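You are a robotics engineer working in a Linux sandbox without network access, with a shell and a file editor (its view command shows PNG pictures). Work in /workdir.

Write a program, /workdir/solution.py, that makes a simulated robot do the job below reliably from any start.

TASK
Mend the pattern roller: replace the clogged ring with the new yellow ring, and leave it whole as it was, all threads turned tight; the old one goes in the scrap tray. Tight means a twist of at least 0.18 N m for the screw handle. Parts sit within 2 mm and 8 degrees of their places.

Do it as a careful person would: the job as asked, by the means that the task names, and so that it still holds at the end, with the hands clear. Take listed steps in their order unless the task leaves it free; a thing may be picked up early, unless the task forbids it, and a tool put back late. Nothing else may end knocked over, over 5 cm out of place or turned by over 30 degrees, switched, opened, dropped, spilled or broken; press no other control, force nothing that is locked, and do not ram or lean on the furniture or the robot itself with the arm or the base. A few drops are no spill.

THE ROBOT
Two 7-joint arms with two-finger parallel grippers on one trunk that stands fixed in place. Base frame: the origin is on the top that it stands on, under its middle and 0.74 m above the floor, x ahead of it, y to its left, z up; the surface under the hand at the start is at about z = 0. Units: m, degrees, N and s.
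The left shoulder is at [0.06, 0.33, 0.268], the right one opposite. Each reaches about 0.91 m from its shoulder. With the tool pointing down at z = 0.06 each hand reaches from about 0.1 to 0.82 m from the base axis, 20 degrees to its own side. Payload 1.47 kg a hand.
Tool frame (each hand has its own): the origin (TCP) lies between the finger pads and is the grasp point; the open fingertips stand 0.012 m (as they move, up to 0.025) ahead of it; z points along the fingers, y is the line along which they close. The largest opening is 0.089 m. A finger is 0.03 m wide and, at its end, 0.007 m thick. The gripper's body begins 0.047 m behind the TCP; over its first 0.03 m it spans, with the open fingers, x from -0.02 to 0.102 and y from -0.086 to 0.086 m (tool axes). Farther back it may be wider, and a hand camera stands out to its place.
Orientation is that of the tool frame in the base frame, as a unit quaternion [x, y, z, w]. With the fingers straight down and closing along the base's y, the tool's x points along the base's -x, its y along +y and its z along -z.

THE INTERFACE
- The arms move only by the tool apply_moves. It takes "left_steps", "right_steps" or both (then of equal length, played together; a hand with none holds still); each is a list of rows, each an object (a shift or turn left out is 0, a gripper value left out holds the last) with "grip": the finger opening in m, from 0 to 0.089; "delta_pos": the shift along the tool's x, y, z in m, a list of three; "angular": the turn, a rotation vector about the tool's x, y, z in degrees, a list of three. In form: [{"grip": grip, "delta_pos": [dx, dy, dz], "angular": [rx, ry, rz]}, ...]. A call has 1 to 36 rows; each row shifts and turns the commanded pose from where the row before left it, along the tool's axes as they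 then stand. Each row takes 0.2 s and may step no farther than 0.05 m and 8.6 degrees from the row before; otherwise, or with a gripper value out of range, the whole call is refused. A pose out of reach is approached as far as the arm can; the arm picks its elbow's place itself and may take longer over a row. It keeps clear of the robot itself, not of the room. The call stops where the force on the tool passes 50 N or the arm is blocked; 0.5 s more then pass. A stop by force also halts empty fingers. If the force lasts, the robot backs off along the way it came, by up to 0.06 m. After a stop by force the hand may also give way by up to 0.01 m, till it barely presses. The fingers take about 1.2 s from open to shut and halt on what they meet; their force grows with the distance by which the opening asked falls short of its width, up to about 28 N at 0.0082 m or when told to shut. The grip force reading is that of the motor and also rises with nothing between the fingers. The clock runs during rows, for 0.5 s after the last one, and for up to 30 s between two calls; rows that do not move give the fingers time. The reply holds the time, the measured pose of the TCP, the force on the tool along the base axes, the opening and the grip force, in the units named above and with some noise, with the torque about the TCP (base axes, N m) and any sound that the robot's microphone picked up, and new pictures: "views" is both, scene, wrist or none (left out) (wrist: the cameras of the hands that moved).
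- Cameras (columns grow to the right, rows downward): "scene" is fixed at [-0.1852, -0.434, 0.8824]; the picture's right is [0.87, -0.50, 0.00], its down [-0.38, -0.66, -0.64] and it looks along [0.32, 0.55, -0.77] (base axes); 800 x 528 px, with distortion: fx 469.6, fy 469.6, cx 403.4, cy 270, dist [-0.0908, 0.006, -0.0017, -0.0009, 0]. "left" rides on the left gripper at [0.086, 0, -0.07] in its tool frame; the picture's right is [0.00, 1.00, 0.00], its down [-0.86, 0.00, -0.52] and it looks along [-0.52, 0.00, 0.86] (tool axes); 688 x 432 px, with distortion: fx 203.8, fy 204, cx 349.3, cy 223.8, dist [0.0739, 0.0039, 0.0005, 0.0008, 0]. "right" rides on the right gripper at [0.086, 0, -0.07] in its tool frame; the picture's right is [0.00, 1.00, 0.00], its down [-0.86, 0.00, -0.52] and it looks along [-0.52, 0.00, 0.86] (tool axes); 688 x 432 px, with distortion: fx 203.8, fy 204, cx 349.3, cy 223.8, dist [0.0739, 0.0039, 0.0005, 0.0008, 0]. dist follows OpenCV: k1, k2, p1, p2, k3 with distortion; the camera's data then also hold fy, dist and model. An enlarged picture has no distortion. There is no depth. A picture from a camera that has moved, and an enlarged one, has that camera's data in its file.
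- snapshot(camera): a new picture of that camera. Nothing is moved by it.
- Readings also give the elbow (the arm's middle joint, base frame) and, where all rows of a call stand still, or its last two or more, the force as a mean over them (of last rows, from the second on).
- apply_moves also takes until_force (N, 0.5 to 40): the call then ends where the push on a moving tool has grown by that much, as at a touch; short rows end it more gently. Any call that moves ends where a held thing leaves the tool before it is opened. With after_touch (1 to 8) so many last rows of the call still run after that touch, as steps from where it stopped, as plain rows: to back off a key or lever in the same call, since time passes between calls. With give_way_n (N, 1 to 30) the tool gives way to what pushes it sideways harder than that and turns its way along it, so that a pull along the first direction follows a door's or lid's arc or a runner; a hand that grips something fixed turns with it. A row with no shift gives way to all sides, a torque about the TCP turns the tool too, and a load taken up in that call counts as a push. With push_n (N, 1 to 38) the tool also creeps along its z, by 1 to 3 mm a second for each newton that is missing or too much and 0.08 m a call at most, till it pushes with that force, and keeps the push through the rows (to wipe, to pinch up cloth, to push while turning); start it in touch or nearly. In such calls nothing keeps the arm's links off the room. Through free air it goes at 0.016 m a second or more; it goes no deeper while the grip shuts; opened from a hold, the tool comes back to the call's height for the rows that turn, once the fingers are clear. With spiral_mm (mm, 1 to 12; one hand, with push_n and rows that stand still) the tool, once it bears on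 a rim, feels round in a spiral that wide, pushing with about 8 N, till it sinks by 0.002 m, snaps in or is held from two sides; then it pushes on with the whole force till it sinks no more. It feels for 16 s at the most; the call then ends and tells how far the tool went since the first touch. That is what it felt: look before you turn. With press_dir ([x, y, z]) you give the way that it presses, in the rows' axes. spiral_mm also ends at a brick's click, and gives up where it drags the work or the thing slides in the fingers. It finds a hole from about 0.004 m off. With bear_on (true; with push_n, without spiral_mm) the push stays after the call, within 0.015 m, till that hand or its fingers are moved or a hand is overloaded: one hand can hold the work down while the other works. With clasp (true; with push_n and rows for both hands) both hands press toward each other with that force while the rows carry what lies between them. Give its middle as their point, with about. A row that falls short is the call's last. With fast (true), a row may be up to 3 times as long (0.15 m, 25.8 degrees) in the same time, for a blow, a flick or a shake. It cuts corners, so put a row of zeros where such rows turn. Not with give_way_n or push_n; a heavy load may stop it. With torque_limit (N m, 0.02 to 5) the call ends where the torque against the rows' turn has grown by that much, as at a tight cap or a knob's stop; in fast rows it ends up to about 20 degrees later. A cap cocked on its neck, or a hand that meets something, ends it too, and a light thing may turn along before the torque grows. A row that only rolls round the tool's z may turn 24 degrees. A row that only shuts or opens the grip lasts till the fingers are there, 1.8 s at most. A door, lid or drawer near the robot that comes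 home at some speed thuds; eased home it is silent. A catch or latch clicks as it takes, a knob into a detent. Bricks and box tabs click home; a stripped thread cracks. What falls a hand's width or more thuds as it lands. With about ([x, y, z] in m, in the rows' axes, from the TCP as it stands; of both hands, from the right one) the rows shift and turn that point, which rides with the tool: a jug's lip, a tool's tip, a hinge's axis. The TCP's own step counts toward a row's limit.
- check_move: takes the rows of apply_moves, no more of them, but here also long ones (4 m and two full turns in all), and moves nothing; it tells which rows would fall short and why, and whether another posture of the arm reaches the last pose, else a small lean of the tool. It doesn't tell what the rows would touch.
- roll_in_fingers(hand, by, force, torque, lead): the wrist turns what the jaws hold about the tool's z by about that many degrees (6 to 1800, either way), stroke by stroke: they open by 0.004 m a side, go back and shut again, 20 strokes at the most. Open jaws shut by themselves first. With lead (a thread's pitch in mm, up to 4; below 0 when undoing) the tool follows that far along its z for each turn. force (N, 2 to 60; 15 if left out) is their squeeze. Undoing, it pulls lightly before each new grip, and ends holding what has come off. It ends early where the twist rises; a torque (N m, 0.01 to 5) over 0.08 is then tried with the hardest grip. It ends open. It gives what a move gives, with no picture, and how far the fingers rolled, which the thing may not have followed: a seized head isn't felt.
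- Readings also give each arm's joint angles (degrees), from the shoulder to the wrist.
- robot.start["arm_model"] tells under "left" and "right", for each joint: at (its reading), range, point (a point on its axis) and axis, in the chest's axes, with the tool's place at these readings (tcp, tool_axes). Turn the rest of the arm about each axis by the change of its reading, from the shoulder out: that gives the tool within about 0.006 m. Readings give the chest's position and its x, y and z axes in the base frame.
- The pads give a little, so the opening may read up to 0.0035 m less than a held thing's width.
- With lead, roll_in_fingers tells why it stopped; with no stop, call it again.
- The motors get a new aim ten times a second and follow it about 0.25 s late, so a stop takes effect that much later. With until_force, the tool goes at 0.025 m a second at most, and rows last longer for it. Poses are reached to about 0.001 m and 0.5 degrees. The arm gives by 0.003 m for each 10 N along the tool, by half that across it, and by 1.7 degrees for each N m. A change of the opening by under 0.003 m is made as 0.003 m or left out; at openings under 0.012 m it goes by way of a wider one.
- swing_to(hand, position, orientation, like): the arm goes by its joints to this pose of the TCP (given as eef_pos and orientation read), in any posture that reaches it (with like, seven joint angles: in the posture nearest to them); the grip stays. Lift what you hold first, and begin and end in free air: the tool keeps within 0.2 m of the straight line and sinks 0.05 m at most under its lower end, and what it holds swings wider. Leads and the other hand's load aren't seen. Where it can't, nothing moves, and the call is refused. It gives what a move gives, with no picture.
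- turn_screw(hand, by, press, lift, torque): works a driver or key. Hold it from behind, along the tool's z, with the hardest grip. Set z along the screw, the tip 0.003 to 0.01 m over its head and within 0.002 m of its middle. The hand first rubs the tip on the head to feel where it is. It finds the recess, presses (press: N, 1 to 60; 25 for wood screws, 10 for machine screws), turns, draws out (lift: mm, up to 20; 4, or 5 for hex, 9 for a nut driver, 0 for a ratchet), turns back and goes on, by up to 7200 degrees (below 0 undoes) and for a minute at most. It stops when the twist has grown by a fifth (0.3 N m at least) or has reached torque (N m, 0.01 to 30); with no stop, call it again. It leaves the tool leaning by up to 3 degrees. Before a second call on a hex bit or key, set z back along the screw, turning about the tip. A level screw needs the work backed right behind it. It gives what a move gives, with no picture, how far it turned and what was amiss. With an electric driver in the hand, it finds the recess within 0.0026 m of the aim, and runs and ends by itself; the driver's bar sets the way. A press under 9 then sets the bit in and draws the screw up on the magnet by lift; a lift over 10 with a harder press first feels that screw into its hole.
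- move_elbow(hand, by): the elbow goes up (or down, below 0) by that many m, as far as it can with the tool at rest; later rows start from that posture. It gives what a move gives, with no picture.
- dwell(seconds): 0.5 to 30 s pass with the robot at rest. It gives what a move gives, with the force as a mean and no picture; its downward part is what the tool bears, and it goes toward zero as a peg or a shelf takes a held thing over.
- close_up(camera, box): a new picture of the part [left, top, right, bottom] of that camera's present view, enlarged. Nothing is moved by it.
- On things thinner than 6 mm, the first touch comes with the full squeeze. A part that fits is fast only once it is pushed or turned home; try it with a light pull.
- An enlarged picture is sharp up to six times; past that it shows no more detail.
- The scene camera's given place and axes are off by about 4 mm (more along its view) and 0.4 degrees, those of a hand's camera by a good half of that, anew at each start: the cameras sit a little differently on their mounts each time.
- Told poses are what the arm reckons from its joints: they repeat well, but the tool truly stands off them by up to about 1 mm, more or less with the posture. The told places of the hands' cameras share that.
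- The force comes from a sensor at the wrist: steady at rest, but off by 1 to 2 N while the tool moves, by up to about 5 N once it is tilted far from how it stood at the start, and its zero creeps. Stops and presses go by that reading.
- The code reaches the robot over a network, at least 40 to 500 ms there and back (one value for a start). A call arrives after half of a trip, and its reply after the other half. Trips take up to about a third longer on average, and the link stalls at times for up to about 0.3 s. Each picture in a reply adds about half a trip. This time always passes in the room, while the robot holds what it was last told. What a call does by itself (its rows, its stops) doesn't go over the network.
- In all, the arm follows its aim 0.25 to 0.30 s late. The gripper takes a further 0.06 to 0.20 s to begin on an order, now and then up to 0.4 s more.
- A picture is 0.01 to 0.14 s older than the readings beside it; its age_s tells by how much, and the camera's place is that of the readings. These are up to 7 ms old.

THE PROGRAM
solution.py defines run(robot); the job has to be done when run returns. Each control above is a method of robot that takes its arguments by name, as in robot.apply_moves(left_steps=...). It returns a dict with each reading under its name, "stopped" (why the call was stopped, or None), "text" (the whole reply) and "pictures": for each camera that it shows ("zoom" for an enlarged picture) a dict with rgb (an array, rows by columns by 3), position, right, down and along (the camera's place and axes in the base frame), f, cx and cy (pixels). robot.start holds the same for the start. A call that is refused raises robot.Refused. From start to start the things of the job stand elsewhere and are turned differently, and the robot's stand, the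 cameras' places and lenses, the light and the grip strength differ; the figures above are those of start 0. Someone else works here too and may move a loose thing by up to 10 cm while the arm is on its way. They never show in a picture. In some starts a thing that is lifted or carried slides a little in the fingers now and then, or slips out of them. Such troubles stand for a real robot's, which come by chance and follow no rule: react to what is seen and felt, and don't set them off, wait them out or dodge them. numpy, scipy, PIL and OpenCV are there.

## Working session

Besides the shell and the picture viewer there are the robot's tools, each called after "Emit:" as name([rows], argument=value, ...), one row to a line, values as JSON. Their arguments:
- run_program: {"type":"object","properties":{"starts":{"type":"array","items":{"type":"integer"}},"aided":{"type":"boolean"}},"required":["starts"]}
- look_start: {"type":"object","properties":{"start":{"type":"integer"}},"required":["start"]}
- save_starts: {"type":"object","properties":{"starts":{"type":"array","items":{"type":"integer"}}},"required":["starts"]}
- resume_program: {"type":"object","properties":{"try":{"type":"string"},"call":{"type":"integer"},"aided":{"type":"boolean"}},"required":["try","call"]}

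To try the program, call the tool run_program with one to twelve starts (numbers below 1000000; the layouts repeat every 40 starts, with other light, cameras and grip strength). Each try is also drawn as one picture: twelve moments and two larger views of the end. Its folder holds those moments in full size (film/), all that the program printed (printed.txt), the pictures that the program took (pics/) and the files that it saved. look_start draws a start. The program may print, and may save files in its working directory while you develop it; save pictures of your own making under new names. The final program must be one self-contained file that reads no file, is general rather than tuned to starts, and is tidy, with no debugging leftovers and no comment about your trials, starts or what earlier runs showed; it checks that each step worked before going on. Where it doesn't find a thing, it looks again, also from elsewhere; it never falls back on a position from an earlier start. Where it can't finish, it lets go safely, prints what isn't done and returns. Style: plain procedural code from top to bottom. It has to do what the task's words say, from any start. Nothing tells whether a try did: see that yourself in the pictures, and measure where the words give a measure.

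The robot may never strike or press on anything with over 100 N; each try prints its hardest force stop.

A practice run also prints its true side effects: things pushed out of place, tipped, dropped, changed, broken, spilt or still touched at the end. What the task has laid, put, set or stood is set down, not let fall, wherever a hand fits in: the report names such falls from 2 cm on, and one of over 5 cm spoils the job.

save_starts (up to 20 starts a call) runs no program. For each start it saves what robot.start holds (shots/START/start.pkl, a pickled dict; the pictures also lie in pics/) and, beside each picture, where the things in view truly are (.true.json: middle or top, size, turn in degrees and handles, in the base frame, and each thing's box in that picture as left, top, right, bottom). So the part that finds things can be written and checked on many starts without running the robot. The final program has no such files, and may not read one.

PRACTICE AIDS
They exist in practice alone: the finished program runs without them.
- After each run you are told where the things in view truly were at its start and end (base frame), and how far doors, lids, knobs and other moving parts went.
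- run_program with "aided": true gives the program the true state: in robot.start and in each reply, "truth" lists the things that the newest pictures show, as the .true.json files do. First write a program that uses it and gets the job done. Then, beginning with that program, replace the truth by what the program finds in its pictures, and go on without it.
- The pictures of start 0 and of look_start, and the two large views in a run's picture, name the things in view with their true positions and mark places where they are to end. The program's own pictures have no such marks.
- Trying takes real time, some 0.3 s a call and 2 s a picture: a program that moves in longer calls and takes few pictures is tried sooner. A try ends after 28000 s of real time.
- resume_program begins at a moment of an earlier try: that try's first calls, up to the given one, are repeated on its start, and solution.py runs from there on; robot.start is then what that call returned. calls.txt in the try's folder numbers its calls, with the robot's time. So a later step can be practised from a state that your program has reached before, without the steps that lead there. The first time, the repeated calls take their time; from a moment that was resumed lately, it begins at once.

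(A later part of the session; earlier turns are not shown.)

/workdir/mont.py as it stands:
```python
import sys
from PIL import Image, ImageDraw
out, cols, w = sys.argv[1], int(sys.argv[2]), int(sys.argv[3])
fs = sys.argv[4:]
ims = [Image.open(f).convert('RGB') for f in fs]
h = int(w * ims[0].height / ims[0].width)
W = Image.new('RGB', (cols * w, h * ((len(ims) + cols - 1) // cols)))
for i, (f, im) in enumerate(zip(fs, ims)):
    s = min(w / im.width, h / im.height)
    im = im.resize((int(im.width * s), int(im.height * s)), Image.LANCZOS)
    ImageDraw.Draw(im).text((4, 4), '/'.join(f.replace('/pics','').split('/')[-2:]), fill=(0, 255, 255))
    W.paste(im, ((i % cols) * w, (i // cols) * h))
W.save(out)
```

Emit:
run_program(starts=[1,5,39], aided=true)

```text
start 1: the program crashed; ended at 508 s after 299 calls; force stops 0; side effects: pr worn is still touched; picture: runs/013_start1/film.png
truly, at the start (base frame, m): green ring middle [0.13, 0.14, 0.071], turned -90.0 degrees; yellow ring middle [0.232, 0.086, 0.009], turned 98.0 degrees; spacer middle [0.13, 0.14, 0.111], turned -90.0 degrees; blue ring middle [0.13, 0.14, 0.125], turned -90.0 degrees; spacer middle [0.13, 0.14, 0.138], turned -90.0 degrees; red ring middle [0.13, 0.14, 0.152], turned -90.0 degrees; screw handle middle [0.13, 0.14, 0.188], turned -90.0 degrees; clogged ring middle [0.13, 0.14, 0.098], turned -90.0 degrees; scrap top [0.08, -0.16, 0.004], turned -90.0 degrees; pattern roller leaflet middle [0.415, 0.185, 0.133], turned -102.0 degrees; triangular tile middle [0.152, 0.631, 0.006], turned -70.0 degrees; arched tile middle [0.15, 0.7, 0.006], turned -110.0 degrees; roller spindle middle [0.13, 0.14, 0.091], turned -90.0 degrees; oval tile middle [0.07, 0.63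, 0.006], turned -120.0 degrees
truly, at the end (base frame, m): green ring middle [0.13, 0.14, 0.071], turned -88.0 degrees; spacer middle [0.13, 0.14, 0.085], turned -88.0 degrees; yellow ring middle [0.232, 0.086, 0.009], turned 98.0 degrees; spacer middle [0.194, -0.119, 0.005], turned -88.0 degrees; spacer middle [0.207, -0.026, 0.005], turned -87.0 degrees; red ring middle [0.245, 0.191, 0.009], turned -88.0 degrees; screw handle middle [0.138, 0.026, 0.027], turned -30.0 degrees; clogged ring middle [0.081, -0.157, 0.081], turned -15.0 degrees; scrap top [0.08, -0.16, 0.004], turned -90.0 degrees; scrap tray middle [0.08, -0.16, 0.011], turned -90.0 degrees; spacer strip middle [0.005, -0.425, 0.017], turned -90.0 degrees; green page middle [0.17, -0.435, 0.018], turned -90.0 degrees; roller spindle middle [0.13, 0.14, 0.091], turned -89.0 degrees; spacer strip middle [0.005, -0.475, 0.017], turned -90.0 degrees; oblong tile middle [0.15, 0.77, 0.006], turned -55.0 degrees; blue page middle [0.17, -0.525, 0.018], turned -90.0 degrees
SLID handle 0.49 [-2.424 -0.    -6.361] -1.5 nominal [136.524  24.018  73.398] | [0.137, 0.024, 0.097] y-30.0 t0
Looking again: the tray is no longer where it was
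   at 420.5 [  0.088  -0.156   0.106 180.     40.   ] None | [0.081, -0.156, 0.084] y-18.0 t1
Looking again: the tray is no longer where it was
   at 449.5 [  0.086  -0.16    0.106 180.     40.   ] None | [0.08, -0.161, 0.081] y-15.0 t1
Looking again: the tray is no longer where it was
   at 478.4 [  0.086  -0.158   0.106 180.     40.   ] None | [0.081, -0.158, 0.081] y-15.0 t1
Looking again: the tray is no longer where it was
   at 507.4 [  0.086  -0.158   0.106 180.     40.   ] None | [0.081, -0.157, 0.081] y-15.0 t1
Traceback (most recent call last):
  File "solution.py", line 1165, in run
    real_run(Spy(robot))
    ~~~~~~~~^^^^^^^^^^^^
  File "solution.py", line 1122, in run
    bring(job, 'clogged ring', 'tray')
    ~~~~~^^^^^^^^^^^^^^^^^^^^^^^^^^^^^
  File "solution.py", line 1088, in bring
    {'table': set_aside, 'tray': scrap, 'spindle': thread_on}[goal](job)
    ~~~~~~~~~~~~~~~~~~~~~~~~~~~~~~~~~~~~~~~~~~~~~~~~~~~~~~~~~~~~~~~^^^^^
  File "solution.py", line 885, in scrap
    raise Trouble('the tray is no longer where it was')
<run_path>.Trouble: the tray is no longer where it was

start 5: the program crashed; ended at 18142 s after 12504 calls; force stops 0; side effects: pr core tipped; pr core was pushed out of place; picture: runs/013_start5/film.png
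truly, at the start (base frame, m): green ring middle [0.07, -0.14, 0.071], turned 90.0 degrees; yellow ring middle [0.15, -0.034, 0.009], turned -21.0 degrees; blue ring middle [0.07, -0.14, 0.125], turned 90.0 degrees; red ring middle [0.07, -0.14, 0.152], turned 90.0 degrees; screw handle middle [0.07, -0.14, 0.188], turned 90.0 degrees; clogged ring middle [0.07, -0.14, 0.098], turned 90.0 degrees; scrap top [0.12, 0.16, 0.004], turned 90.0 degrees
truly, at the end (base frame, m): green ring middle [0.067, 0.109, 0.045], turned -100.0 degrees; spacer middle [0.051, 0.112, 0.04], turned -94.0 degrees; yellow ring middle [0.038, 0.113, 0.037], turned 70.0 degrees; spacer middle [0.022, 0.116, 0.033], turned -78.0 degrees; blue ring middle [0.008, 0.117, 0.03], turned -77.0 degrees; spacer middle [-0.005, 0.119, 0.026], turned -90.0 degrees; red ring middle [-0.018, 0.121, 0.025], turned -93.0 degrees; screw handle middle [0.29, -0.225, 0.015], turned -42.0 degrees; clogged ring middle [0.119, 0.158, 0.013], turned 35.0 degrees; scrap top [0.12, 0.16, 0.004], turned 90.0 degrees; roller spindle middle [0.054, 0.111, 0.041], turned -90.0 degrees; scrap tray middle [0.12, 0.16, 0.011], turned 90.0 degrees; round tile middle [0.13, -0.77, 0.006], turned 90.0 degrees; oblong tile middle [0.05, -0.77, 0.006], turned 125.0 degrees; square tile middle [0.13, -0.7, 0.006], turned 115.0 degrees; spacer strip middle [0.195, 0.425, 0.017], turned 90.0 degrees
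l [  70.46  -140.889  189.735] | [0.071, -0.141, 0.218] y-90.0 t1
SLID handle 0.55 [2.029 0.    0.001] -0.5 nominal [  70.128 -140.755  190.028] | [0.071, -0.141, 0.217] y-90.0 t1
SLID handle 0.56 [ 1.894  0.    -0.65 ] -0.3 nominal [  69.799 -140.908  190.459] | [0.07, -0.141, 0.217] y-90.0 t0
SLID handle 0.51 [-1.964  0.    -0.584] 0.5 nominal [  70.031 -140.767  190.331] | [0.068, -0.141, 0.217] y-90.0 t0
SLID handle 0.55 [1.764 0.    1.17 ] -0.3 nominal [  70.331 -141.179  190.517] | [0.071, -0.141, 0.218] y-90.0 t0
SLID handle 0.58 [2.029 0.    0.326] -0.4 nominal [  70.413 -140.185  190.542] | [0.071, -0.14, 0.218] y-90.0 t1
SLID handle 0.55 [-1.852  0.    -0.906] 1.0 nominal [  70.589 -140.446  190.47 ] | [0.069, -0.14, 0.217] y-90.0 t0
SLID handle 0.58 [2.024 0.    0.   ] -0.3 nominal [  70.861 -140.251  191.419] | [0.071, -0.14, 0.218] y-90.0 t0
SLID handle 0.6 [1.964 0.    0.781] -0.5 nominal [  69.885 -139.943  189.719] | [0.07, -0.14, 0.218] y-90.0 t1
Looking again: the handle slipped out of the fingers
   at 18097.8 [ 0.047 -0.14   0.231 -0.229 -0.114] stopped in row 6 (left hand): the held thing left the tool; the commanded pose is now the measured one | [0.253, -0.202, 0.035] y7.0 t166
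Traceback (most recent call last):
  File "solution.py", line 1165, in run
    real_run(Spy(robot))
    ~~~~~~~~^^^^^^^^^^^^
  File "solution.py", line 1125, in run
    screw_tight(job)
    ~~~~~~~~~~~^^^^^
  File "solution.py", line 1034, in screw_tight
    stopped = roll(job, -span, turn=22 if (stroke + 1) * span < 4.6 * 360 else 3.0, torque_limit=0.1)
  File "solution.py", line 976, in roll
    return move(job, [here(job) + [0, 0, PITCH * by / 360, by, 0]], turn=turn, **options)
  File "solution.py", line 380, in move
    reply = call(job, 'apply_moves', **{job['hand'] + '_steps': rows_through(job, batch)}, **options)
  File "solution.py", line 323, in call
    reply = getattr(job['robot'], control)(**arguments)
  File "solution.py", line 1158, in go
    reply = getattr(self.robot, control)(**kw)
Refused: row 1 steps farther than a row can; nothing moved

start 39: the program crashed; ended at 423 s after 292 calls; force stops 0; side effects: pr worn is still touched; picture: runs/013_start39/film.png
truly, at the start (base frame, m): green ring middle [0.13, 0.09, 0.071], turned -90.0 degrees; spacer middle [0.13, 0.09, 0.084], turned -90.0 degrees; yellow ring middle [0.093, -0.03, 0.009], turned -41.0 degrees; blue ring middle [0.13, 0.09, 0.125], turned -90.0 degrees; red ring middle [0.13, 0.09, 0.152], turned -90.0 degrees; screw handle middle [0.13, 0.09, 0.188], turned -90.0 degrees; clogged ring middle [0.13, 0.09, 0.098], turned -90.0 degrees; scrap top [0.155, -0.164, 0.004], turned 140.0 degrees; pattern roller leaflet middle [0.391, 0.187, 0.133], turned -76.0 degrees; roller spindle middle [0.13, 0.09, 0.091], turned -90.0 degrees; green page middle [0.17, -0.485, 0.018], turned -90.0 degrees; scrap tray middle [0.155, -0.164, 0.011], turned 140.0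 degrees; blue page middle [0.17, -0.575, 0.018], turned -90.0 degrees
truly, at the end (base frame, m): green ring middle [0.13, 0.09, 0.071], turned -89.0 degrees; spacer middle [0.13, 0.09, 0.085], turned -89.0 degrees; yellow ring middle [0.093, -0.03, 0.009], turned -41.0 degrees; spacer middle [0.319, -0.12, 0.005], turned -89.0 degrees; blue ring middle [0.232, -0.084, 0.009], turned -89.0 degrees; spacer middle [0.222, -0.001, 0.005], turned -60.0 degrees; red ring middle [0.222, 0.179, 0.009], turned -89.0 degrees; screw handle middle [0.231, 0.1, 0.027], turned 30.0 degrees; clogged ring middle [0.151, -0.163, 0.084], turned -34.0 degrees; scrap top [0.155, -0.164, 0.004], turned 140.0 degrees; scrap tray middle [0.155, -0.164, 0.011], turned 140.0 degrees; roller spindle middle [0.13, 0.09, 0.091], turned -89.0 degrees; green page middle [0.17, -0.485, 0.018], turned -90.0 degrees; spacer strip middle [0.005, -0.475, 0.017], turned -90.0 degrees; jumbo hangtag middle [0.125, 0.87, 0.017], turned -90.0 degrees; oblong tile middle [0.15, 0.72, 0.006], turned -55.0 degrees
SLID handle 0.51 [-3.371 -0.    -1.027] 1.8 nominal [231.726  97.37   72.599] | [0.233, 0.096, 0.1] y30.0 t0
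SLID blue ring 0.74 [-0.898 -0.    -2.079] 0.8 nominal [231.883 -84.84   69.504] | [0.233, -0.085, 0.078] y-89.0 t1
Looking again: the tray is no longer where it was
   at 357.6 [  0.156  -0.166   0.106 165.     40.   ] None | [0.149, -0.164, 0.084] y-34.0 t1
Looking again: the tray is no longer where it was
   at 379.6 [  0.158  -0.166   0.106 165.     40.   ] None | [0.151, -0.164, 0.084] y-34.0 t1
Looking again: the tray is no longer where it was
   at 401.5 [  0.158  -0.168   0.106 165.     40.   ] None | [0.152, -0.166, 0.084] y-34.0 t1
Looking again: the tray is no longer where it was
   at 423.3 [  0.158  -0.166   0.106 165.     40.   ] None | [0.151, -0.163, 0.084] y-34.0 t1
Traceback (most recent call last):
  File "solution.py", line 1165, in run
    real_run(Spy(robot))
    ~~~~~~~~^^^^^^^^^^^^
  File "solution.py", line 1122, in run
    bring(job, 'clogged ring', 'tray')
    ~~~~~^^^^^^^^^^^^^^^^^^^^^^^^^^^^^
  File "solution.py", line 1088, in bring
    {'table': set_aside, 'tray': scrap, 'spindle': thread_on}[goal](job)
    ~~~~~~~~~~~~~~~~~~~~~~~~~~~~~~~~~~~~~~~~~~~~~~~~~~~~~~~~~~~~~~~^^^^^
  File "solution.py", line 885, in scrap
    raise Trouble('the tray is no longer where it was')
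<run_path>.Trouble: the tray is no longer where it was
```

```bash
cd /workdir; cut -c1-190 runs/013_start1/log.txt | head -50; echo; cut -c1-200 runs/013_start5/log.txt | sed -n '1,70p'; echo ...; tail -n 14 runs/013_start5/log.txt | cut -c1-220; grep -c . runs/013_start5/log.txt; grep -c MISSED runs/013_start5/log.txt; grep -v SLID runs/013_start5/printed.txt | head -20 | cut -c1-200
```

```text
42s #22 find yellow ring 1.0 [0.228 0.08 ] | [0.232, 0.086, 0.009] y98.0 t0
49s #26 cal 0.61 [131.855 139.155 156.45 ]
54s #30 cal 0.58 [132.635 139.025 153.46 ]
60s #34 cal 0.51 [129.84  135.125 153.395]
65s #38 cal 0.61 [129.32  139.22  155.605]
70s #42 cal 0.54 [128.475 140.195 155.215]
70s #42 calibrated [130.621 139.631   1.392   0.146  -4.247] res 0.783 1.2
230s #114 handle weighs 0.55 (np.float64(-0.15000000000000568), np.float64(179.85)) | [0.13, 0.14, 0.217] y90.0 t0
237s #118 load handle 0.49 [-2.424 -0.    -6.361] -1.5 nominal [136.524  24.018  73.398] | [0.137, 0.024, 0.097] y-30.0 t0
237s #118 SLID handle 0.49 [-2.424 -0.    -6.361] -1.5 nominal [136.524  24.018  73.398] | [0.137, 0.024, 0.097] y-30.0 t0
242s #120 set down handle -2.8 | [0.138, 0.026, 0.027] y-30.0 t0
253s #127 measure red ring 0.6 [129.646 139.826 143.   ] | [0.13, 0.14, 0.152] y-88.0 t0
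272s #138 load red ring 0.73 [-0.833  0.    -1.494] 0.8 nominal [245.096 192.096  70.9  ] | [0.244, 0.191, 0.079] y-88.0 t0
276s #140 set down red ring 0.8 | [0.244, 0.192, 0.009] y-88.0 t0
286s #147 measure upper spacer 0.62 [129.776 140.021 134.   ] | [0.13, 0.14, 0.111] y-88.0 t0 [0.13, 0.14, 0.138] y-88.0 t0
306s #158 load upper spacer 0.72 [-0.449  0.    -0.91 ] 0.8 nominal [207.722 -25.495  70.9  ] | [0.13, 0.14, 0.111] y-88.0 t0 [0.207, -0.026, 0.076] y-88.0 t0
311s #160 set down upper spacer -0.6 | [0.13, 0.14, 0.111] y-88.0 t0 [0.207, -0.026, 0.005] y-87.0 t0
320s #167 measure blue ring 0.52 [130.122 139.935 116.   ] | [0.13, 0.14, 0.125] y-88.0 t0
342s #178 load blue ring 0.84 [ 0.461 -0.    -0.26 ] -0.5 nominal [268.59  -72.898  71.496] | [0.269, -0.073, 0.08] y-148.0 t0
347s #180 set down blue ring -0.6 | [0.269, -0.074, 0.01] y-148.0 t1
357s #187 measure lower spacer 0.58 [130.122 139.848 107.   ] | [0.13, 0.14, 0.111] y-88.0 t0 [0.207, -0.026, 0.005] y-87.0 t0
379s #198 load lower spacer 0.69 [ 0.053 -0.    -0.26 ] 0.2 nominal [ 194.022 -120.152   68.7  ] | [0.194, -0.12, 0.073] y-88.0 t0 [0.207, -0.026, 0.005] y-87.0 t0
384s #200 set down lower spacer -0.1 | [0.194, -0.119, 0.005] y-88.0 t0 [0.207, -0.026, 0.005] y-87.0 t0
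395s #207 measure clogged ring 0.46 [130.447 139.848  89.   ] | [0.13, 0.14, 0.098] y-88.0 t0
420s #224 tray shows table 0.205
420s #224    at 420.5 [  0.088  -0.156   0.106 180.     40.   ] None | [0.081, -0.156, 0.084] y-18.0 t1
440s #241 find handle 0.97 [0.14  0.026] | [0.138, 0.026, 0.027] y-30.0 t0
440s #241 find red ring 1.0 [0.242 0.188] | [0.245, 0.191, 0.009] y-88.0 t0
440s #241 find upper spacer 1.0 [ 0.206 -0.028] | [0.194, -0.119, 0.005] y-88.0 t0 [0.207, -0.026, 0.005] y-87.0 t0
440s #241 find blue ring 1.0 [ 0.264 -0.072] | [0.269, -0.073, 0.009] y-148.0 t0
440s #241 find lower spacer 1.0 [ 0.194 -0.12 ] | [0.194, -0.119, 0.005] y-88.0 t0 [0.207, -0.026, 0.005] y-87.0 t0
440s #241 find yellow ring 1.0 [0.228 0.082] | [0.232, 0.086, 0.009] y98.0 t0
450s #249 tray shows table 0.196
450s #249    at 449.5 [  0.086  -0.16    0.106 180.     40.   ] None | [0.08, -0.161, 0.081] y-15.0 t1
469s #266 find handle 0.96 [0.14  0.024] | [0.138, 0.026, 0.027] y-30.0 t0
469s #266 find red ring 1.0 [0.242 0.188] | [0.245, 0.191, 0.009] y-88.0 t0
469s #266 find upper spacer 1.0 [ 0.206 -0.028] | [0.194, -0.119, 0.005] y-88.0 t0 [0.207, -0.026, 0.005] y-87.0 t0
469s #266 find blue ring 1.0 [ 0.264 -0.072] | [0.269, -0.073, 0.009] y-148.0 t0
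469s #266 find lower spacer 1.0 [ 0.194 -0.12 ] | [0.194, -0.119, 0.005] y-88.0 t0 [0.207, -0.026, 0.005] y-87.0 t0
469s #266 find yellow ring 1.0 [0.228 0.082] | [0.232, 0.086, 0.009] y98.0 t0
478s #274 tray shows table 0.225
478s #274    at 478.4 [  0.086  -0.158   0.106 180.     40.   ] None | [0.081, -0.158, 0.081] y-15.0 t1
498s #291 find handle 0.96 [0.14  0.024] | [0.138, 0.026, 0.027] y-30.0 t0
498s #291 find red ring 1.0 [0.24  0.188] | [0.245, 0.191, 0.009] y-88.0 t0
498s #291 find upper spacer 1.0 [ 0.208 -0.028] | [0.194, -0.119, 0.005] y-88.0 t0 [0.207, -0.026, 0.005] y-87.0 t0
498s #291 find blue ring 1.0 [ 0.266 -0.074] | [0.269, -0.073, 0.009] y-148.0 t0
498s #291 find lower spacer 1.0 [ 0.194 -0.12 ] | [0.194, -0.119, 0.005] y-88.0 t0 [0.207, -0.026, 0.005] y-87.0 t0
498s #291 find yellow ring 1.0 [0.23  0.084] | [0.232, 0.086, 0.009] y98.0 t0
507s #299 tray shows table 0.191
507s #299    at 507.4 [  0.086  -0.158   0.106 180.     40.   ] None | [0.081, -0.157, 0.081] y-15.0 t1

43s #22 find yellow ring 1.0 [ 0.146 -0.034] | [0.15, -0.034, 0.009] y-21.0 t0
78s #42 find yellow ring 1.0 [ 0.15  -0.032] | [0.15, -0.034, 0.009] y-21.0 t0
83s #46 cal 0.59 [  73.93  -139.825  156.84 ]
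89s #50 cal 0.57 [  73.02  -138.59   156.515]
95s #54 cal 0.53 [  71.85  -136.965  157.165]
100s #58 cal 0.57 [  68.6   -138.525  155.605]
106s #62 cal 0.49 [  67.755 -140.15   156.84 ]
106s #62 calibrated [  70.937 -140.131    2.628    0.575   -3.536] res 0.575 3.3
273s #133 handle weighs 0.48 (np.float64(-180.15), np.float64(-0.15000000000000568)) | [0.069, -0.139, 0.217] y-91.0 t0
279s #137 load handle 0.5 [-5.372  0.    -0.188] 1.3 nominal [ 172.602 -143.995   72.798] | [0.174, -0.143, 0.101] y150.0 t0
279s #137 SLID handle 0.5 [-5.372  0.    -0.188] 1.3 nominal [ 172.602 -143.995   72.798] | [0.174, -0.143, 0.101] y150.0 t0
285s #139 set down handle -0.7 | [0.172, -0.147, 0.027] y150.0 t0
294s #146 measure red ring 0.53 [  70.352 -140.196  143.   ] | [0.07, -0.14, 0.152] y91.0 t0
314s #157 load red ring 0.74 [-1.855  0.    -2.338] 1.1 nominal [ 242.942 -107.353   71.1  ] | [0.243, -0.108, 0.079] y91.0 t0
314s #157 SLID red ring 0.74 [-1.855  0.    -2.338] 1.1 nominal [ 242.942 -107.353   71.1  ] | [0.243, -0.108, 0.079] y91.0 t0
319s #159 set down red ring -1.8 | [0.242, -0.108, 0.009] y91.0 t0
328s #166 measure upper spacer 0.58 [  69.962 -140.283  134.   ] | [0.07, -0.14, 0.138] y91.0 t0
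348s #177 load upper spacer 0.64 [-1.613  0.    -1.948] 1.5 nominal [ 219.838 -202.829   70.   ] | [0.219, -0.203, 0.074] y61.0 t0
348s #177 SLID upper spacer 0.64 [-1.613  0.    -1.948] 1.5 nominal [ 219.838 -202.829   70.   ] | [0.219, -0.203, 0.074] y61.0 t0
353s #179 set down upper spacer -1.8 | [0.218, -0.203, 0.005] y61.0 t0
363s #186 measure blue ring 0.5 [  70.287 -140.391  116.   ] | [0.07, -0.14, 0.125] y91.0 t0
382s #195 load blue ring 0.78 [-0.656  0.    -0.91 ] 0.5 nominal [255.504 -24.081  70.601] | [0.255, -0.024, 0.079] y91.0 t0
387s #197 set down blue ring 0.3 | [0.255, -0.025, 0.009] y91.0 t0
397s #204 measure lower spacer 0.53 [  69.897 -140.456  107.   ] | [0.07, -0.14, 0.111] y91.0 t0 [0.218, -0.203, 0.005] y61.0 t0
420s #215 load lower spacer 0.62 [ 0.13   0.    -0.065] 0.0 nominal [232.078  60.012  70.1  ] | [0.232, 0.059, 0.075] y91.0 t0 [0.218, -0.203, 0.005] y61.0 t0
424s #217 set down lower spacer -0.6 | [0.231, 0.059, 0.005] y91.0 t0 [0.218, -0.203, 0.005] y61.0 t0
435s #224 measure clogged ring 0.44 [  71.349 -140.391   89.   ] | [0.07, -0.14, 0.098] y91.0 t0
459s #235 tray shows table 0.049
459s #235    at 458.8 [   0.127    0.158    0.106 -165.      40.   ] None | [0.12, 0.156, 0.082] y36.0 t0
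479s #252 find handle 0.9 [ 0.172 -0.148] | [0.172, -0.147, 0.027] y150.0 t0
479s #252 find red ring 1.0 [ 0.236 -0.108] | [0.242, -0.109, 0.009] y91.0 t0
479s #252 find upper spacer 1.0 [ 0.216 -0.204] | [0.232, 0.059, 0.005] y91.0 t0 [0.218, -0.203, 0.005] y61.0 t0
479s #252 find blue ring 1.0 [ 0.25  -0.024] | [0.255, -0.025, 0.009] y91.0 t0
479s #252 find lower spacer 1.0 [0.23  0.058] | [0.232, 0.059, 0.005] y91.0 t0 [0.218, -0.203, 0.005] y61.0 t0
479s #252 find yellow ring 1.0 [ 0.146 -0.032] | [0.15, -0.034, 0.009] y-21.0 t0
488s #256 tray shows table 0.023
489s #258 load clogged ring 0.72 [-0.939 -0.    -0.13 ] 0.6 nominal [119.402 157.395  73.486] | [0.119, 0.158, 0.083] y36.0 t0
494s #260 set down clogged ring -0.1 | [0.119, 0.158, 0.013] y35.0 t0
503s #267 measure yellow ring 0.8 [150.42 -33.95   0.  ] | [0.15, -0.034, 0.009] y-21.0 t0
518s #276 load yellow ring 0.65 [-1.436  0.    -0.715] 0.5 nominal [  70.12 -140.45  190.6 ] | [0.07, -0.14, 0.199] y-21.0 t0
530s #282 threaded yellow ring 15.2 [ 0.07  0.2  -0.33] | [0.071, -0.14, 0.114] y-21.0 t0
536s #286 measure yellow ring 0.51 [  69.767 -140.218   89.   ] | [0.07, -0.14, 0.098] y-22.0 t0
543s #291 measure lower spacer 0.89 [231.95  58.52   0.  ] | [0.232, 0.059, 0.005] y91.0 t0 [0.218, -0.203, 0.005] y61.0 t0
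561s #302 load lower spacer 0.59 [-1.595  0.    -0.91 ] 0.5 nominal [  69.65 -141.48  189.2 ] | [0.07, -0.141, 0.194] y91.0 t0 [0.218, -0.203, 0.005] y61.0 t0
574s #308 threaded lower spacer 0.0 [-0.01  0.17  0.2 ] | [0.07, -0.14, 0.112] y91.0 t0 [0.218, -0.203, 0.005] y61.0 t0
579s #312 measure lower spacer 0.55 [  70.33 -140.63  107.  ] | [0.07, -0.14, 0.111] y91.0 t0 [0.218, -0.203, 0.005] y61.0 t0
587s #317 measure blue ring 0.82 [255.33  -25.105   0.   ] | [0.255, -0.025, 0.009] y91.0 t0
605s #328 load blue ring 0.61 [-2.086 -0.    -1.04 ] 0.5 nominal [  70.227 -142.108  190.1  ] | [0.07, -0.141, 0.199] y91.0 t0
605s #328 SLID blue ring 0.61 [-2.086 -0.    -1.04 ] 0.5 nominal [  70.227 -142.108  190.1  ] | [0.07, -0.141, 0.199] y91.0 t0
614s #332 threaded blue ring -1.2 [0.59 0.29 0.25] | [0.069, -0.141, 0.125] y91.0 t0
619s #336 measure blue ring 0.53 [  69.81  -140.738  116.   ] | [0.069, -0.141, 0.125] y91.0 t0
626s #341 measure upper spacer 0.87 [ 218.405 -202.895    0.   ] | [0.07, -0.14, 0.111] y90.0 t0 [0.218, -0.203, 0.005] y61.0 t0
644s #352 load upper spacer 0.52 [0.414 0.    0.91 ] -0.3 nominal [  70.132 -139.292  189.   ] | [0.07, -0.14, 0.111] y90.0 t0 [0.071, -0.14, 0.194] y105.0 t0
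656s #358 threaded upper spacer -0.3 [0.09 0.29 0.35] | [0.07, -0.141, 0.111] y90.0 t0 [0.07, -0.141, 0.138] y106.0 t0
661s #362 measure upper spacer 0.6 [  70.482 -141.171  134.   ] | [0.07, -0.14, 0.111] y90.0 t0 [0.07, -0.141, 0.138] y106.0 t0
668s #367 measure red ring 0.73 [ 242.175 -108.78     0.   ] | [0.242, -0.109, 0.009] y91.0 t0
681s #375 load red ring 0.63 [0.963 0.    0.196] -0.8 nominal [  70.439 -140.521  190.299] | [0.07, -0.142, 0.199] y91.0 t0
692s #381 threaded red ring -0.1 [0.26 0.67 0.68] | [0.07, -0.142, 0.152] y91.0 t0
697s #385 measure red ring 0.56 [  70.07  -141.063  143.   ] | [0.07, -0.141, 0.152] y91.0 t0
704s #390 measure handle 0.6 [ 173.755 -146.375    0.   ] | [0.172, -0.147, 0.027] y150.0 t0
724s #401 load handle 0.49 [ 0.678  0.    -0.904] 1.2 nominal [  69.405 -140.312  189.4  ] | [0.071, -0.14, 0.216] y-90.0 t0
732s #405 threaded handle 5.4 [-0.14  0.27 -0.64] | [0.072, -0.142, 0.201] y-90.0 t0
732s #405 MISSED handle 5.4 | [0.072, -0.142, 0.201] y-90.0 t0
738s #409 threaded handle 5.7 [ 0.1  -0.03  0.07] | [0.075, -0.141, 0.201] y-90.0 t0
738s #409 MISSED handle 5.7 | [0.075, -0.141, 0.201] y-90.0 t0
748s #416 threaded handle 0.1 [0.51 0.11 0.34] | [0.069, -0.14, 0.195] y-90.0 t0
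750s #418    at 750.2 [ 0.071 -0.143  0.243  0.114  0.229] None | [0.072, -0.143, 0.229] y-90.0 t1
760s #421    at 759.8 [   0.165    0.121    0.319 -180.       0.115] None | [0.164, 0.121, 0.305] y90.0 t0
778s #438 find clogged ring 0.73 [0.118 0.158] | [0.119, 0.158, 0.013] y35.0 t0
796s #454 find clogged ring 0.8 [0.118 0.158] | [0.119, 0.158, 0.013] y35.0 t0
...
18026s #12419 threaded handle -4.0 [ 0.43 -0.12 -1.07] | [0.069, -0.141, 0.191] y-90.0 t0
18030s #12423 load handle 0.63 [-0.706  0.     0.338] 1.8 nominal [  70.069 -140.6    190.453] | [0.069, -0.141, 0.218] y-90.0 t1
18041s #12429 threaded handle -4.0 [ 0.57  0.06 -1.12] | [0.069, -0.141, 0.19] y-90.0 t0
18044s #12433 load handle 0.62 [-0.58  0.    0.47] 1.9 nominal [  69.731 -140.633  189.214] | [0.069, -0.14, 0.216] y-90.0 t0
18055s #12439 threaded handle -4.0 [ 0.5   0.06 -1.08] | [0.07, -0.141, 0.191] y-90.0 t1
18059s #12443 load handle 0.64 [-0.566  0.     0.594] 1.5 nominal [  70.706 -140.962  190.394] | [0.07, -0.141, 0.218] y-90.0 t1
18067s #12447 threaded handle -4.0 [ 0.61  0.02 -1.01] | [0.069, -0.14, 0.191] y-90.0 t1
18070s #12451 load handle 0.61 [-0.706  0.    -0.182] 1.8 nominal [  70.59  -140.674  190.607] | [0.07, -0.141, 0.217] y-90.0 t0
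18081s #12457 threaded handle -4.0 [ 0.52  0.03 -1.08] | [0.069, -0.141, 0.191] y-90.0 t0
18084s #12461 load handle 0.62 [-0.381  0.    -0.052] 1.8 nominal [  69.89  -140.895  189.906] | [0.069, -0.141, 0.217] y-90.0 t0
18095s #12467 threaded handle -4.0 [ 0.39  0.09 -1.07] | [0.07, -0.141, 0.191] y-90.0 t1
18098s #12469    at 18097.8 [ 0.047 -0.14   0.231 -0.229 -0.114] stopped in row 6 (left hand): the held thing left the tool; the commanded pose is now the measured one | [0.253, -0.202, 0.035] y7.0 t166
18123s #12487 find clogged ring 0.78 [0.118 0.156] | [0.119, 0.158, 0.013] y35.0 t0
18140s #12503 find clogged ring 0.86 [0.118 0.156] | [0.119, 0.158, 0.013] y35.0 t0
2658
2
Looking again: the tray is no longer where it was
   at 458.8 [   0.127    0.158    0.106 -165.      40.   ] None | [0.12, 0.156, 0.082] y36.0 t0
MISSED handle 5.4 | [0.072, -0.142, 0.201] y-90.0 t0
MISSED handle 5.7 | [0.075, -0.141, 0.201] y-90.0 t0
Looking again: the arm did not get through (None)
   at 750.2 [ 0.071 -0.143  0.243  0.114  0.229] None | [0.072, -0.143, 0.229] y-90.0 t1
Looking again: the arm did not get through (None)
   at 759.8 [   0.165    0.121    0.319 -180.       0.115] None | [0.164, 0.121, 0.305] y90.0 t0
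Looking again: the handle slipped out of the fingers
   at 18097.8 [ 0.047 -0.14   0.231 -0.229 -0.114] stopped in row 6 (left hand): the held thing left the tool; the commanded pose is now the measured one | [0.253, -0.202, 0.035] y7.0 t166
Traceback (most recent call last):
  File "solution.py", line 1165, in run
    real_run(Spy(robot))
    ~~~~~~~~^^^^^^^^^^^^
  File "solution.py", line 1125, in run
    screw_tight(job)
```

```bash
cd /workdir && ls runs/013_start1/pics/*_right.png | sed -n '6p'; python mont.py v/a.png 2 688 $(ls runs/013_start1/pics/*_right.png | sed -n '6p')  $(ls runs/013_start39/pics/*_right.png | sed -n '6,8p')
```

```text
runs/013_start1/pics/264_right.png
```

View /workdir/v/a.png

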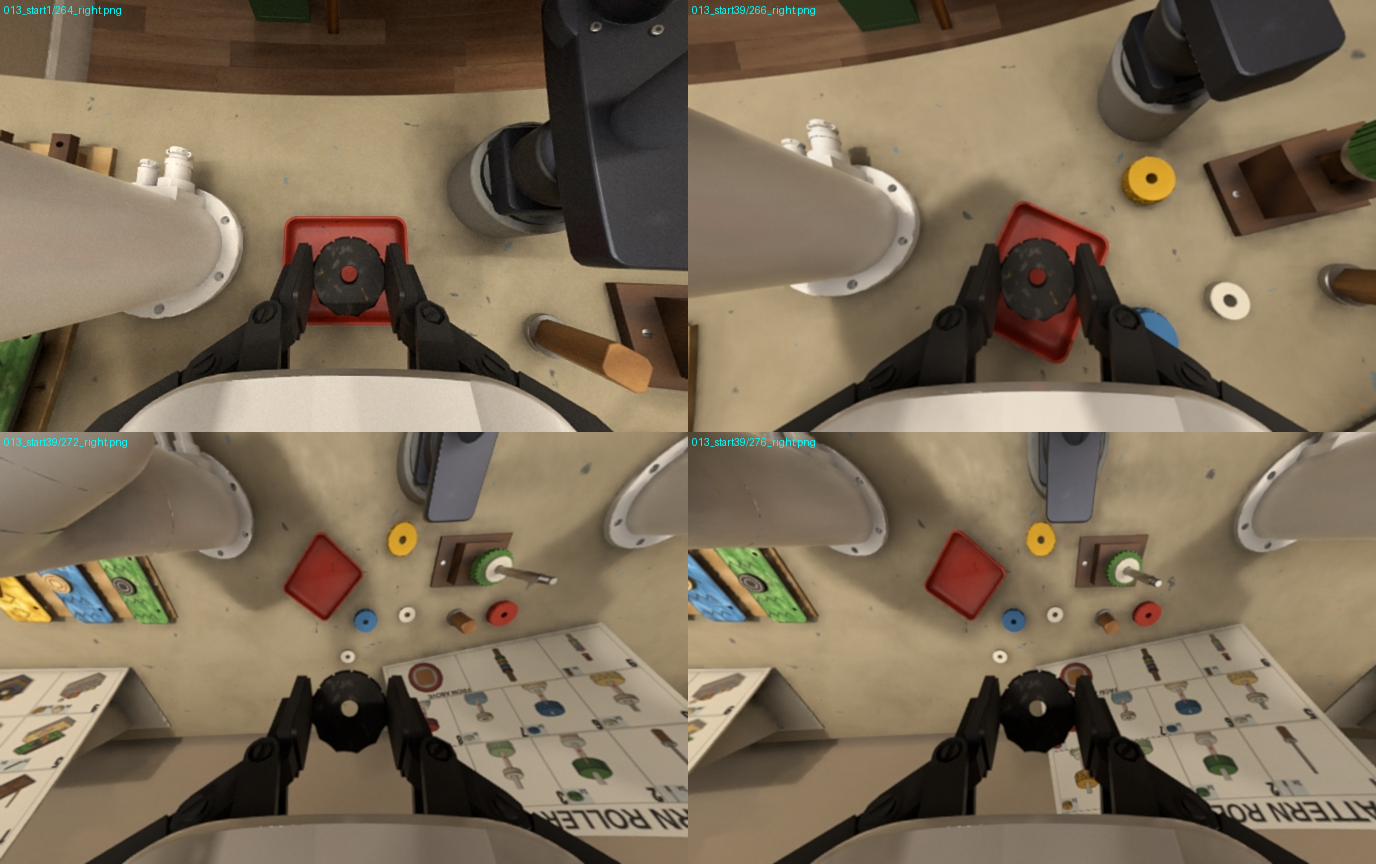

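```bash
cd /workdir && cat build.sh && wc -l src/* && cat src/a_head.py src/b_fit.py
```

```text
#!/bin/sh
cd /workdir
if [ "$1" = final ]; then cat src/a_head.py src/b_fit.py src/c_find.py src/d_motion.py src/e_job.py | grep -v '#DBG' > solution.py
else cat src/a_head.py src/b_fit.py src/c_find.py src/d_motion.py src/e_job.py src/z_dbg.py > solution.py; fi
python -m py_compile solution.py && wc -l solution.py
   58 src/a_head.py
  116 src/b_fit.py
  143 src/c_find.py
  256 src/d_motion.py
  553 src/e_job.py
   17 src/stub_survey.py
   17 src/x_collect.py
   39 src/z_dbg.py
 1199 total
"""Mend the pattern roller: strip the spindle down to the clogged ring, scrap that ring,
thread on the yellow one, rebuild the stack and screw the handle tight.

A pose is [x, y, z, yaw, tilt]: yaw is the bearing of the camera's side of the hand, and
tilt raises that side from the fingers-down attitude. A part's place is the middle of its foot.
"""
import itertools

import cv2
import numpy as np
from scipy import ndimage
from scipy.spatial.transform import Rotation

UP = np.array([0.0, 0.0, 1.0])
SIDES = {'left': -1, 'right': 1}

# The parts: form, colour, outer radius, height, width in the jaws, height of the foot on the spindle.
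PARTS = {
    'handle': dict(form='handle', colour='wood', radius=0.018, height=0.054, width=0.024, seat=0.161),
    'red ring': dict(form='ring', colour='red', radius=0.024, height=0.018, width=0.048, seat=0.143),
    'upper spacer': dict(form='spacer', colour='white', radius=0.016, height=0.009, width=0.032, seat=0.134),
    'blue ring': dict(form='ring', colour='blue', radius=0.024, height=0.018, width=0.048, seat=0.116),
    'lower spacer': dict(form='spacer', colour='white', radius=0.016, height=0.009, width=0.032, seat=0.107),
    'clogged ring': dict(form='ring', colour='black', radius=0.024, height=0.018, width=0.048, seat=0.089),
    'yellow ring': dict(form='ring', colour='yellow', radius=0.024, height=0.018, width=0.048, seat=0.089),
}
SPINDLE_TOP = 0.174
PITCH = 0.00125
THREAD_LENGTH = 0.007   # how far above its seat the loose handle rests
PALM = 0.047            # from the TCP back to the gripper's body
HOVER = 0.222           # a height of the TCP at which the fingers clear the bare spindle
CLEAR = 0.3             # the share of a form's edges that a picture must show
DEEP_TILT = 40.0        # keeps the palm off the spindle's tip at the lowest ring
LEAFLET_LEAN = np.radians(30)

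# The part of the table that is searched, as a grid of points.
CELL = 0.002
GRID = np.stack(np.meshgrid(np.arange(-0.08, 0.46, CELL), np.arange(-0.48, 0.48, CELL), 0.0, indexing='ij'), -1)[:, :, 0]


class Trouble(Exception):
    """A step that could not be made to work."""


def turned(axis, degrees):
    return Rotation.from_rotvec(np.asarray(axis, float) * np.radians(degrees)).as_matrix()


def bearing(degrees):
    return np.array([np.cos(np.radians(degrees)), np.sin(np.radians(degrees)), 0.0])


def attitude(yaw, tilt):
    """The tool's axes as columns."""
    c, s = np.cos(np.radians(tilt)), np.sin(np.radians(tilt))
    x, z = c * bearing(yaw) + s * UP, s * bearing(yaw) - c * UP
    return np.column_stack([x, np.cross(z, x), z])


# ---------------------------------------------------------------- fitting shapes to pictures

def project(view, points):
    """Pixels of points of the base frame, with the lens's distortion."""
    d = np.asarray(points, float) - view['position']
    depth = np.maximum(d @ view['along'], 1e-3)
    x, y = np.clip(d @ view['right'] / depth, -4, 4), np.clip(d @ view['down'] / depth, -4, 4)
    k1, k2, p1, p2 = view.get('dist', np.zeros(5))[:4]
    r2 = x * x + y * y
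    gain = 1 + k1 * r2 + k2 * r2 * r2
    u = x * gain + 2 * p1 * x * y + p2 * (r2 + 2 * x * x)
    v = y * gain + 2 * p2 * x * y + p1 * (r2 + 2 * y * y)
    return np.stack([view['cx'] + view['f'] * u, view['cy'] + view.get('fy', view['f']) * v], -1)


def sample(image, pixels):
    """The image's values at pixels (an array ending in an axis of two); zero outside."""
    flat = pixels.reshape(-1, 2).astype(np.float32)
    padded = np.pad(flat, ((0, -len(flat) % 1024), (0, 0))).reshape(-1, 1024, 2)
    values = cv2.remap(image, padded, None, cv2.INTER_LINEAR)
    return values.reshape(-1, *image.shape[2:])[:len(flat)].reshape(pixels.shape[:-1] + image.shape[2:])


def thin_edges(view):
    """One-pixel edges as doubled-angle vectors, of nearly one length for faint and strong ones."""
    if 'edges' not in view:
        image = cv2.GaussianBlur(np.log(view['rgb'].astype(np.float32) + 12), (0, 0), 1.3)
        gx, gy = (cv2.Sobel(image, cv2.CV_32F, *d, scale=1 / 8) for d in ((1, 0), (0, 1)))
        a, b = (gx * gx - gy * gy).sum(-1), 2 * (gx * gy).sum(-1)
        size, angle = np.hypot(a, b) ** 0.5, np.arctan2(b, a) / 2
        grid = np.dstack(np.meshgrid(np.arange(size.shape[1]), np.arange(size.shape[0])))
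        step = np.dstack([np.cos(angle), np.sin(angle)])
        ridge = (size >= sample(size, grid + step)) & (size > sample(size, grid - step))
        floor = max(3 * np.median(size), 0.012)
        weight = ridge * size ** 2 / (size ** 2 + floor ** 2)
        view['edges'] = np.dstack([weight * np.cos(2 * angle), weight * np.sin(2 * angle)]).astype(np.float32)
    return view['edges']


def circle(radius, z, count):
    a = np.arange(count) * 2 * np.pi / count
    return np.column_stack([radius * np.cos(a), radius * np.sin(a), np.full(count, z), -np.sin(a), np.cos(a), 0 * a])


def segment(start, end, count):
    start, end = np.array(start, float), np.array(end, float)
    along = (end - start) / np.linalg.norm(end - start)
    return np.column_stack([start + np.outer((np.arange(count) + 0.5) / count, end - start), np.tile(along, (count, 1))])


def outline(form):
    """Points (from the foot's middle) and directions of a form's sharp edges."""
    if form == 'ring':
        return np.vstack([circle(0.0225, 0.018, 72), circle(0.0055, 0.018, 36)])
    if form == 'spacer':
        return np.vstack([circle(0.0159, 0.009, 64), circle(0.0055, 0.009, 32)])
    edges = [circle(0.0178, 0.004, 72)]
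    if form == 'roller':
        edges.append(circle(0.024, -0.0015, 72))
    for quarter in range(4):
        a, b, c = (turned(UP, 90 * quarter) @ p for p in ([0.012, -0.008, 0], [0.012, 0.008, 0], [0.008, 0.012, 0]))
        for z in (0.004, 0.0532):
            edges += [segment(a + z * UP, b + z * UP, 10), segment(b + z * UP, c + z * UP, 3)]
        edges += [segment(p + 0.004 * UP, p + 0.053 * UP, 12) for p in (a, b)]
    return np.vstack(edges)


def in_sight(form, points, eye):
    """Which points of a form its own body does not hide from the eye (both in the form's frame)."""
    if form in ('ring', 'spacer'):
        return np.ones(len(points), bool)
    rays = (eye - points) / np.linalg.norm(eye - points, axis=1, keepdims=True)
    x, y, z = np.moveaxis(points[:, None] + rays[:, None] * np.arange(0.001, 0.07, 0.001)[:, None], -1, 0)
    shaft = (np.maximum(abs(x), abs(y)) < 0.0118) & (abs(x) + abs(y) < 0.0197) & (z > 0) & (z < 0.053)
    collar = (np.hypot(x, y) < 0.0176) & (z > 0) & (z < 0.0038)
    return ~(shaft | collar).any(1)


def agreement(view, field, form, feet, axes):
    """For each foot, the share of the form's visible edges that the picture shows."""
    edges = outline(form)
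    edges = edges[in_sight(form, edges[:, :3], (view['position'] - feet.mean(0)) @ axes)]
    points = feet[:, None] + edges[:, :3] @ axes.T
    pixels = project(view, points)
    du, dv = np.moveaxis(project(view, points + 0.0005 * edges[:, 3:] @ axes.T) - pixels, -1, 0)
    found = sample(field, pixels)
    match = (found[..., 0] * (dv * dv - du * du) - found[..., 1] * 2 * du * dv) / (du * du + dv * dv + 1e-9)
    return np.clip(match, -0.2, 1).mean(1)


def fit(view, form, foot, axes, shifts, pivot=UP, swing=0.0):
    """The best pose of a form near the given one: shifted by up to each vector of shifts, and
    turned about pivot through its middle by up to swing degrees. Gives (score, foot, axes)."""
    shifts = np.array(shifts, float)
    reach = np.linalg.norm(shifts, axis=1)
    middle = UP * outline(form)[:, 2].max() / 2
    scale = view['f'] / ((foot - view['position']) @ view['along'])
    leads = [(0.0, np.asarray(foot, float), axes)]
    for blur, keep in ((0.001, 4), (0.0005, 2), (0.00025, 1), (0.0001, 1)):
        sigma = max(blur * scale, 1.0)
        field = cv2.GaussianBlur(thin_edges(view), (0, 0), sigma) * sigma * 2.5
        step, turn = 1.3 * blur, 3000 * blur
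        grid = np.array(list(itertools.product(*(np.arange(-np.ceil(r / step), r / step + 1) for r in reach))))
        grid = grid * step @ (shifts / np.linalg.norm(shifts, axis=1, keepdims=True))
        trials = []
        for _, foot, axes in leads:
            for angle in np.arange(-np.ceil(swing / turn), swing / turn + 0.999) * turn:
                new = turned(pivot, angle) @ axes
                feet = foot + (axes - new) @ middle + grid
                scores = agreement(view, field, form, feet, new)
                trials += [(scores[i], feet[i], new) for i in np.argsort(-scores)[:keep]]
        leads = sorted(trials, key=lambda trial: -trial[0])[:keep]
        reach, swing = np.minimum(reach, 1.2 * step), min(swing, 1.2 * turn)
    return leads[0]
```

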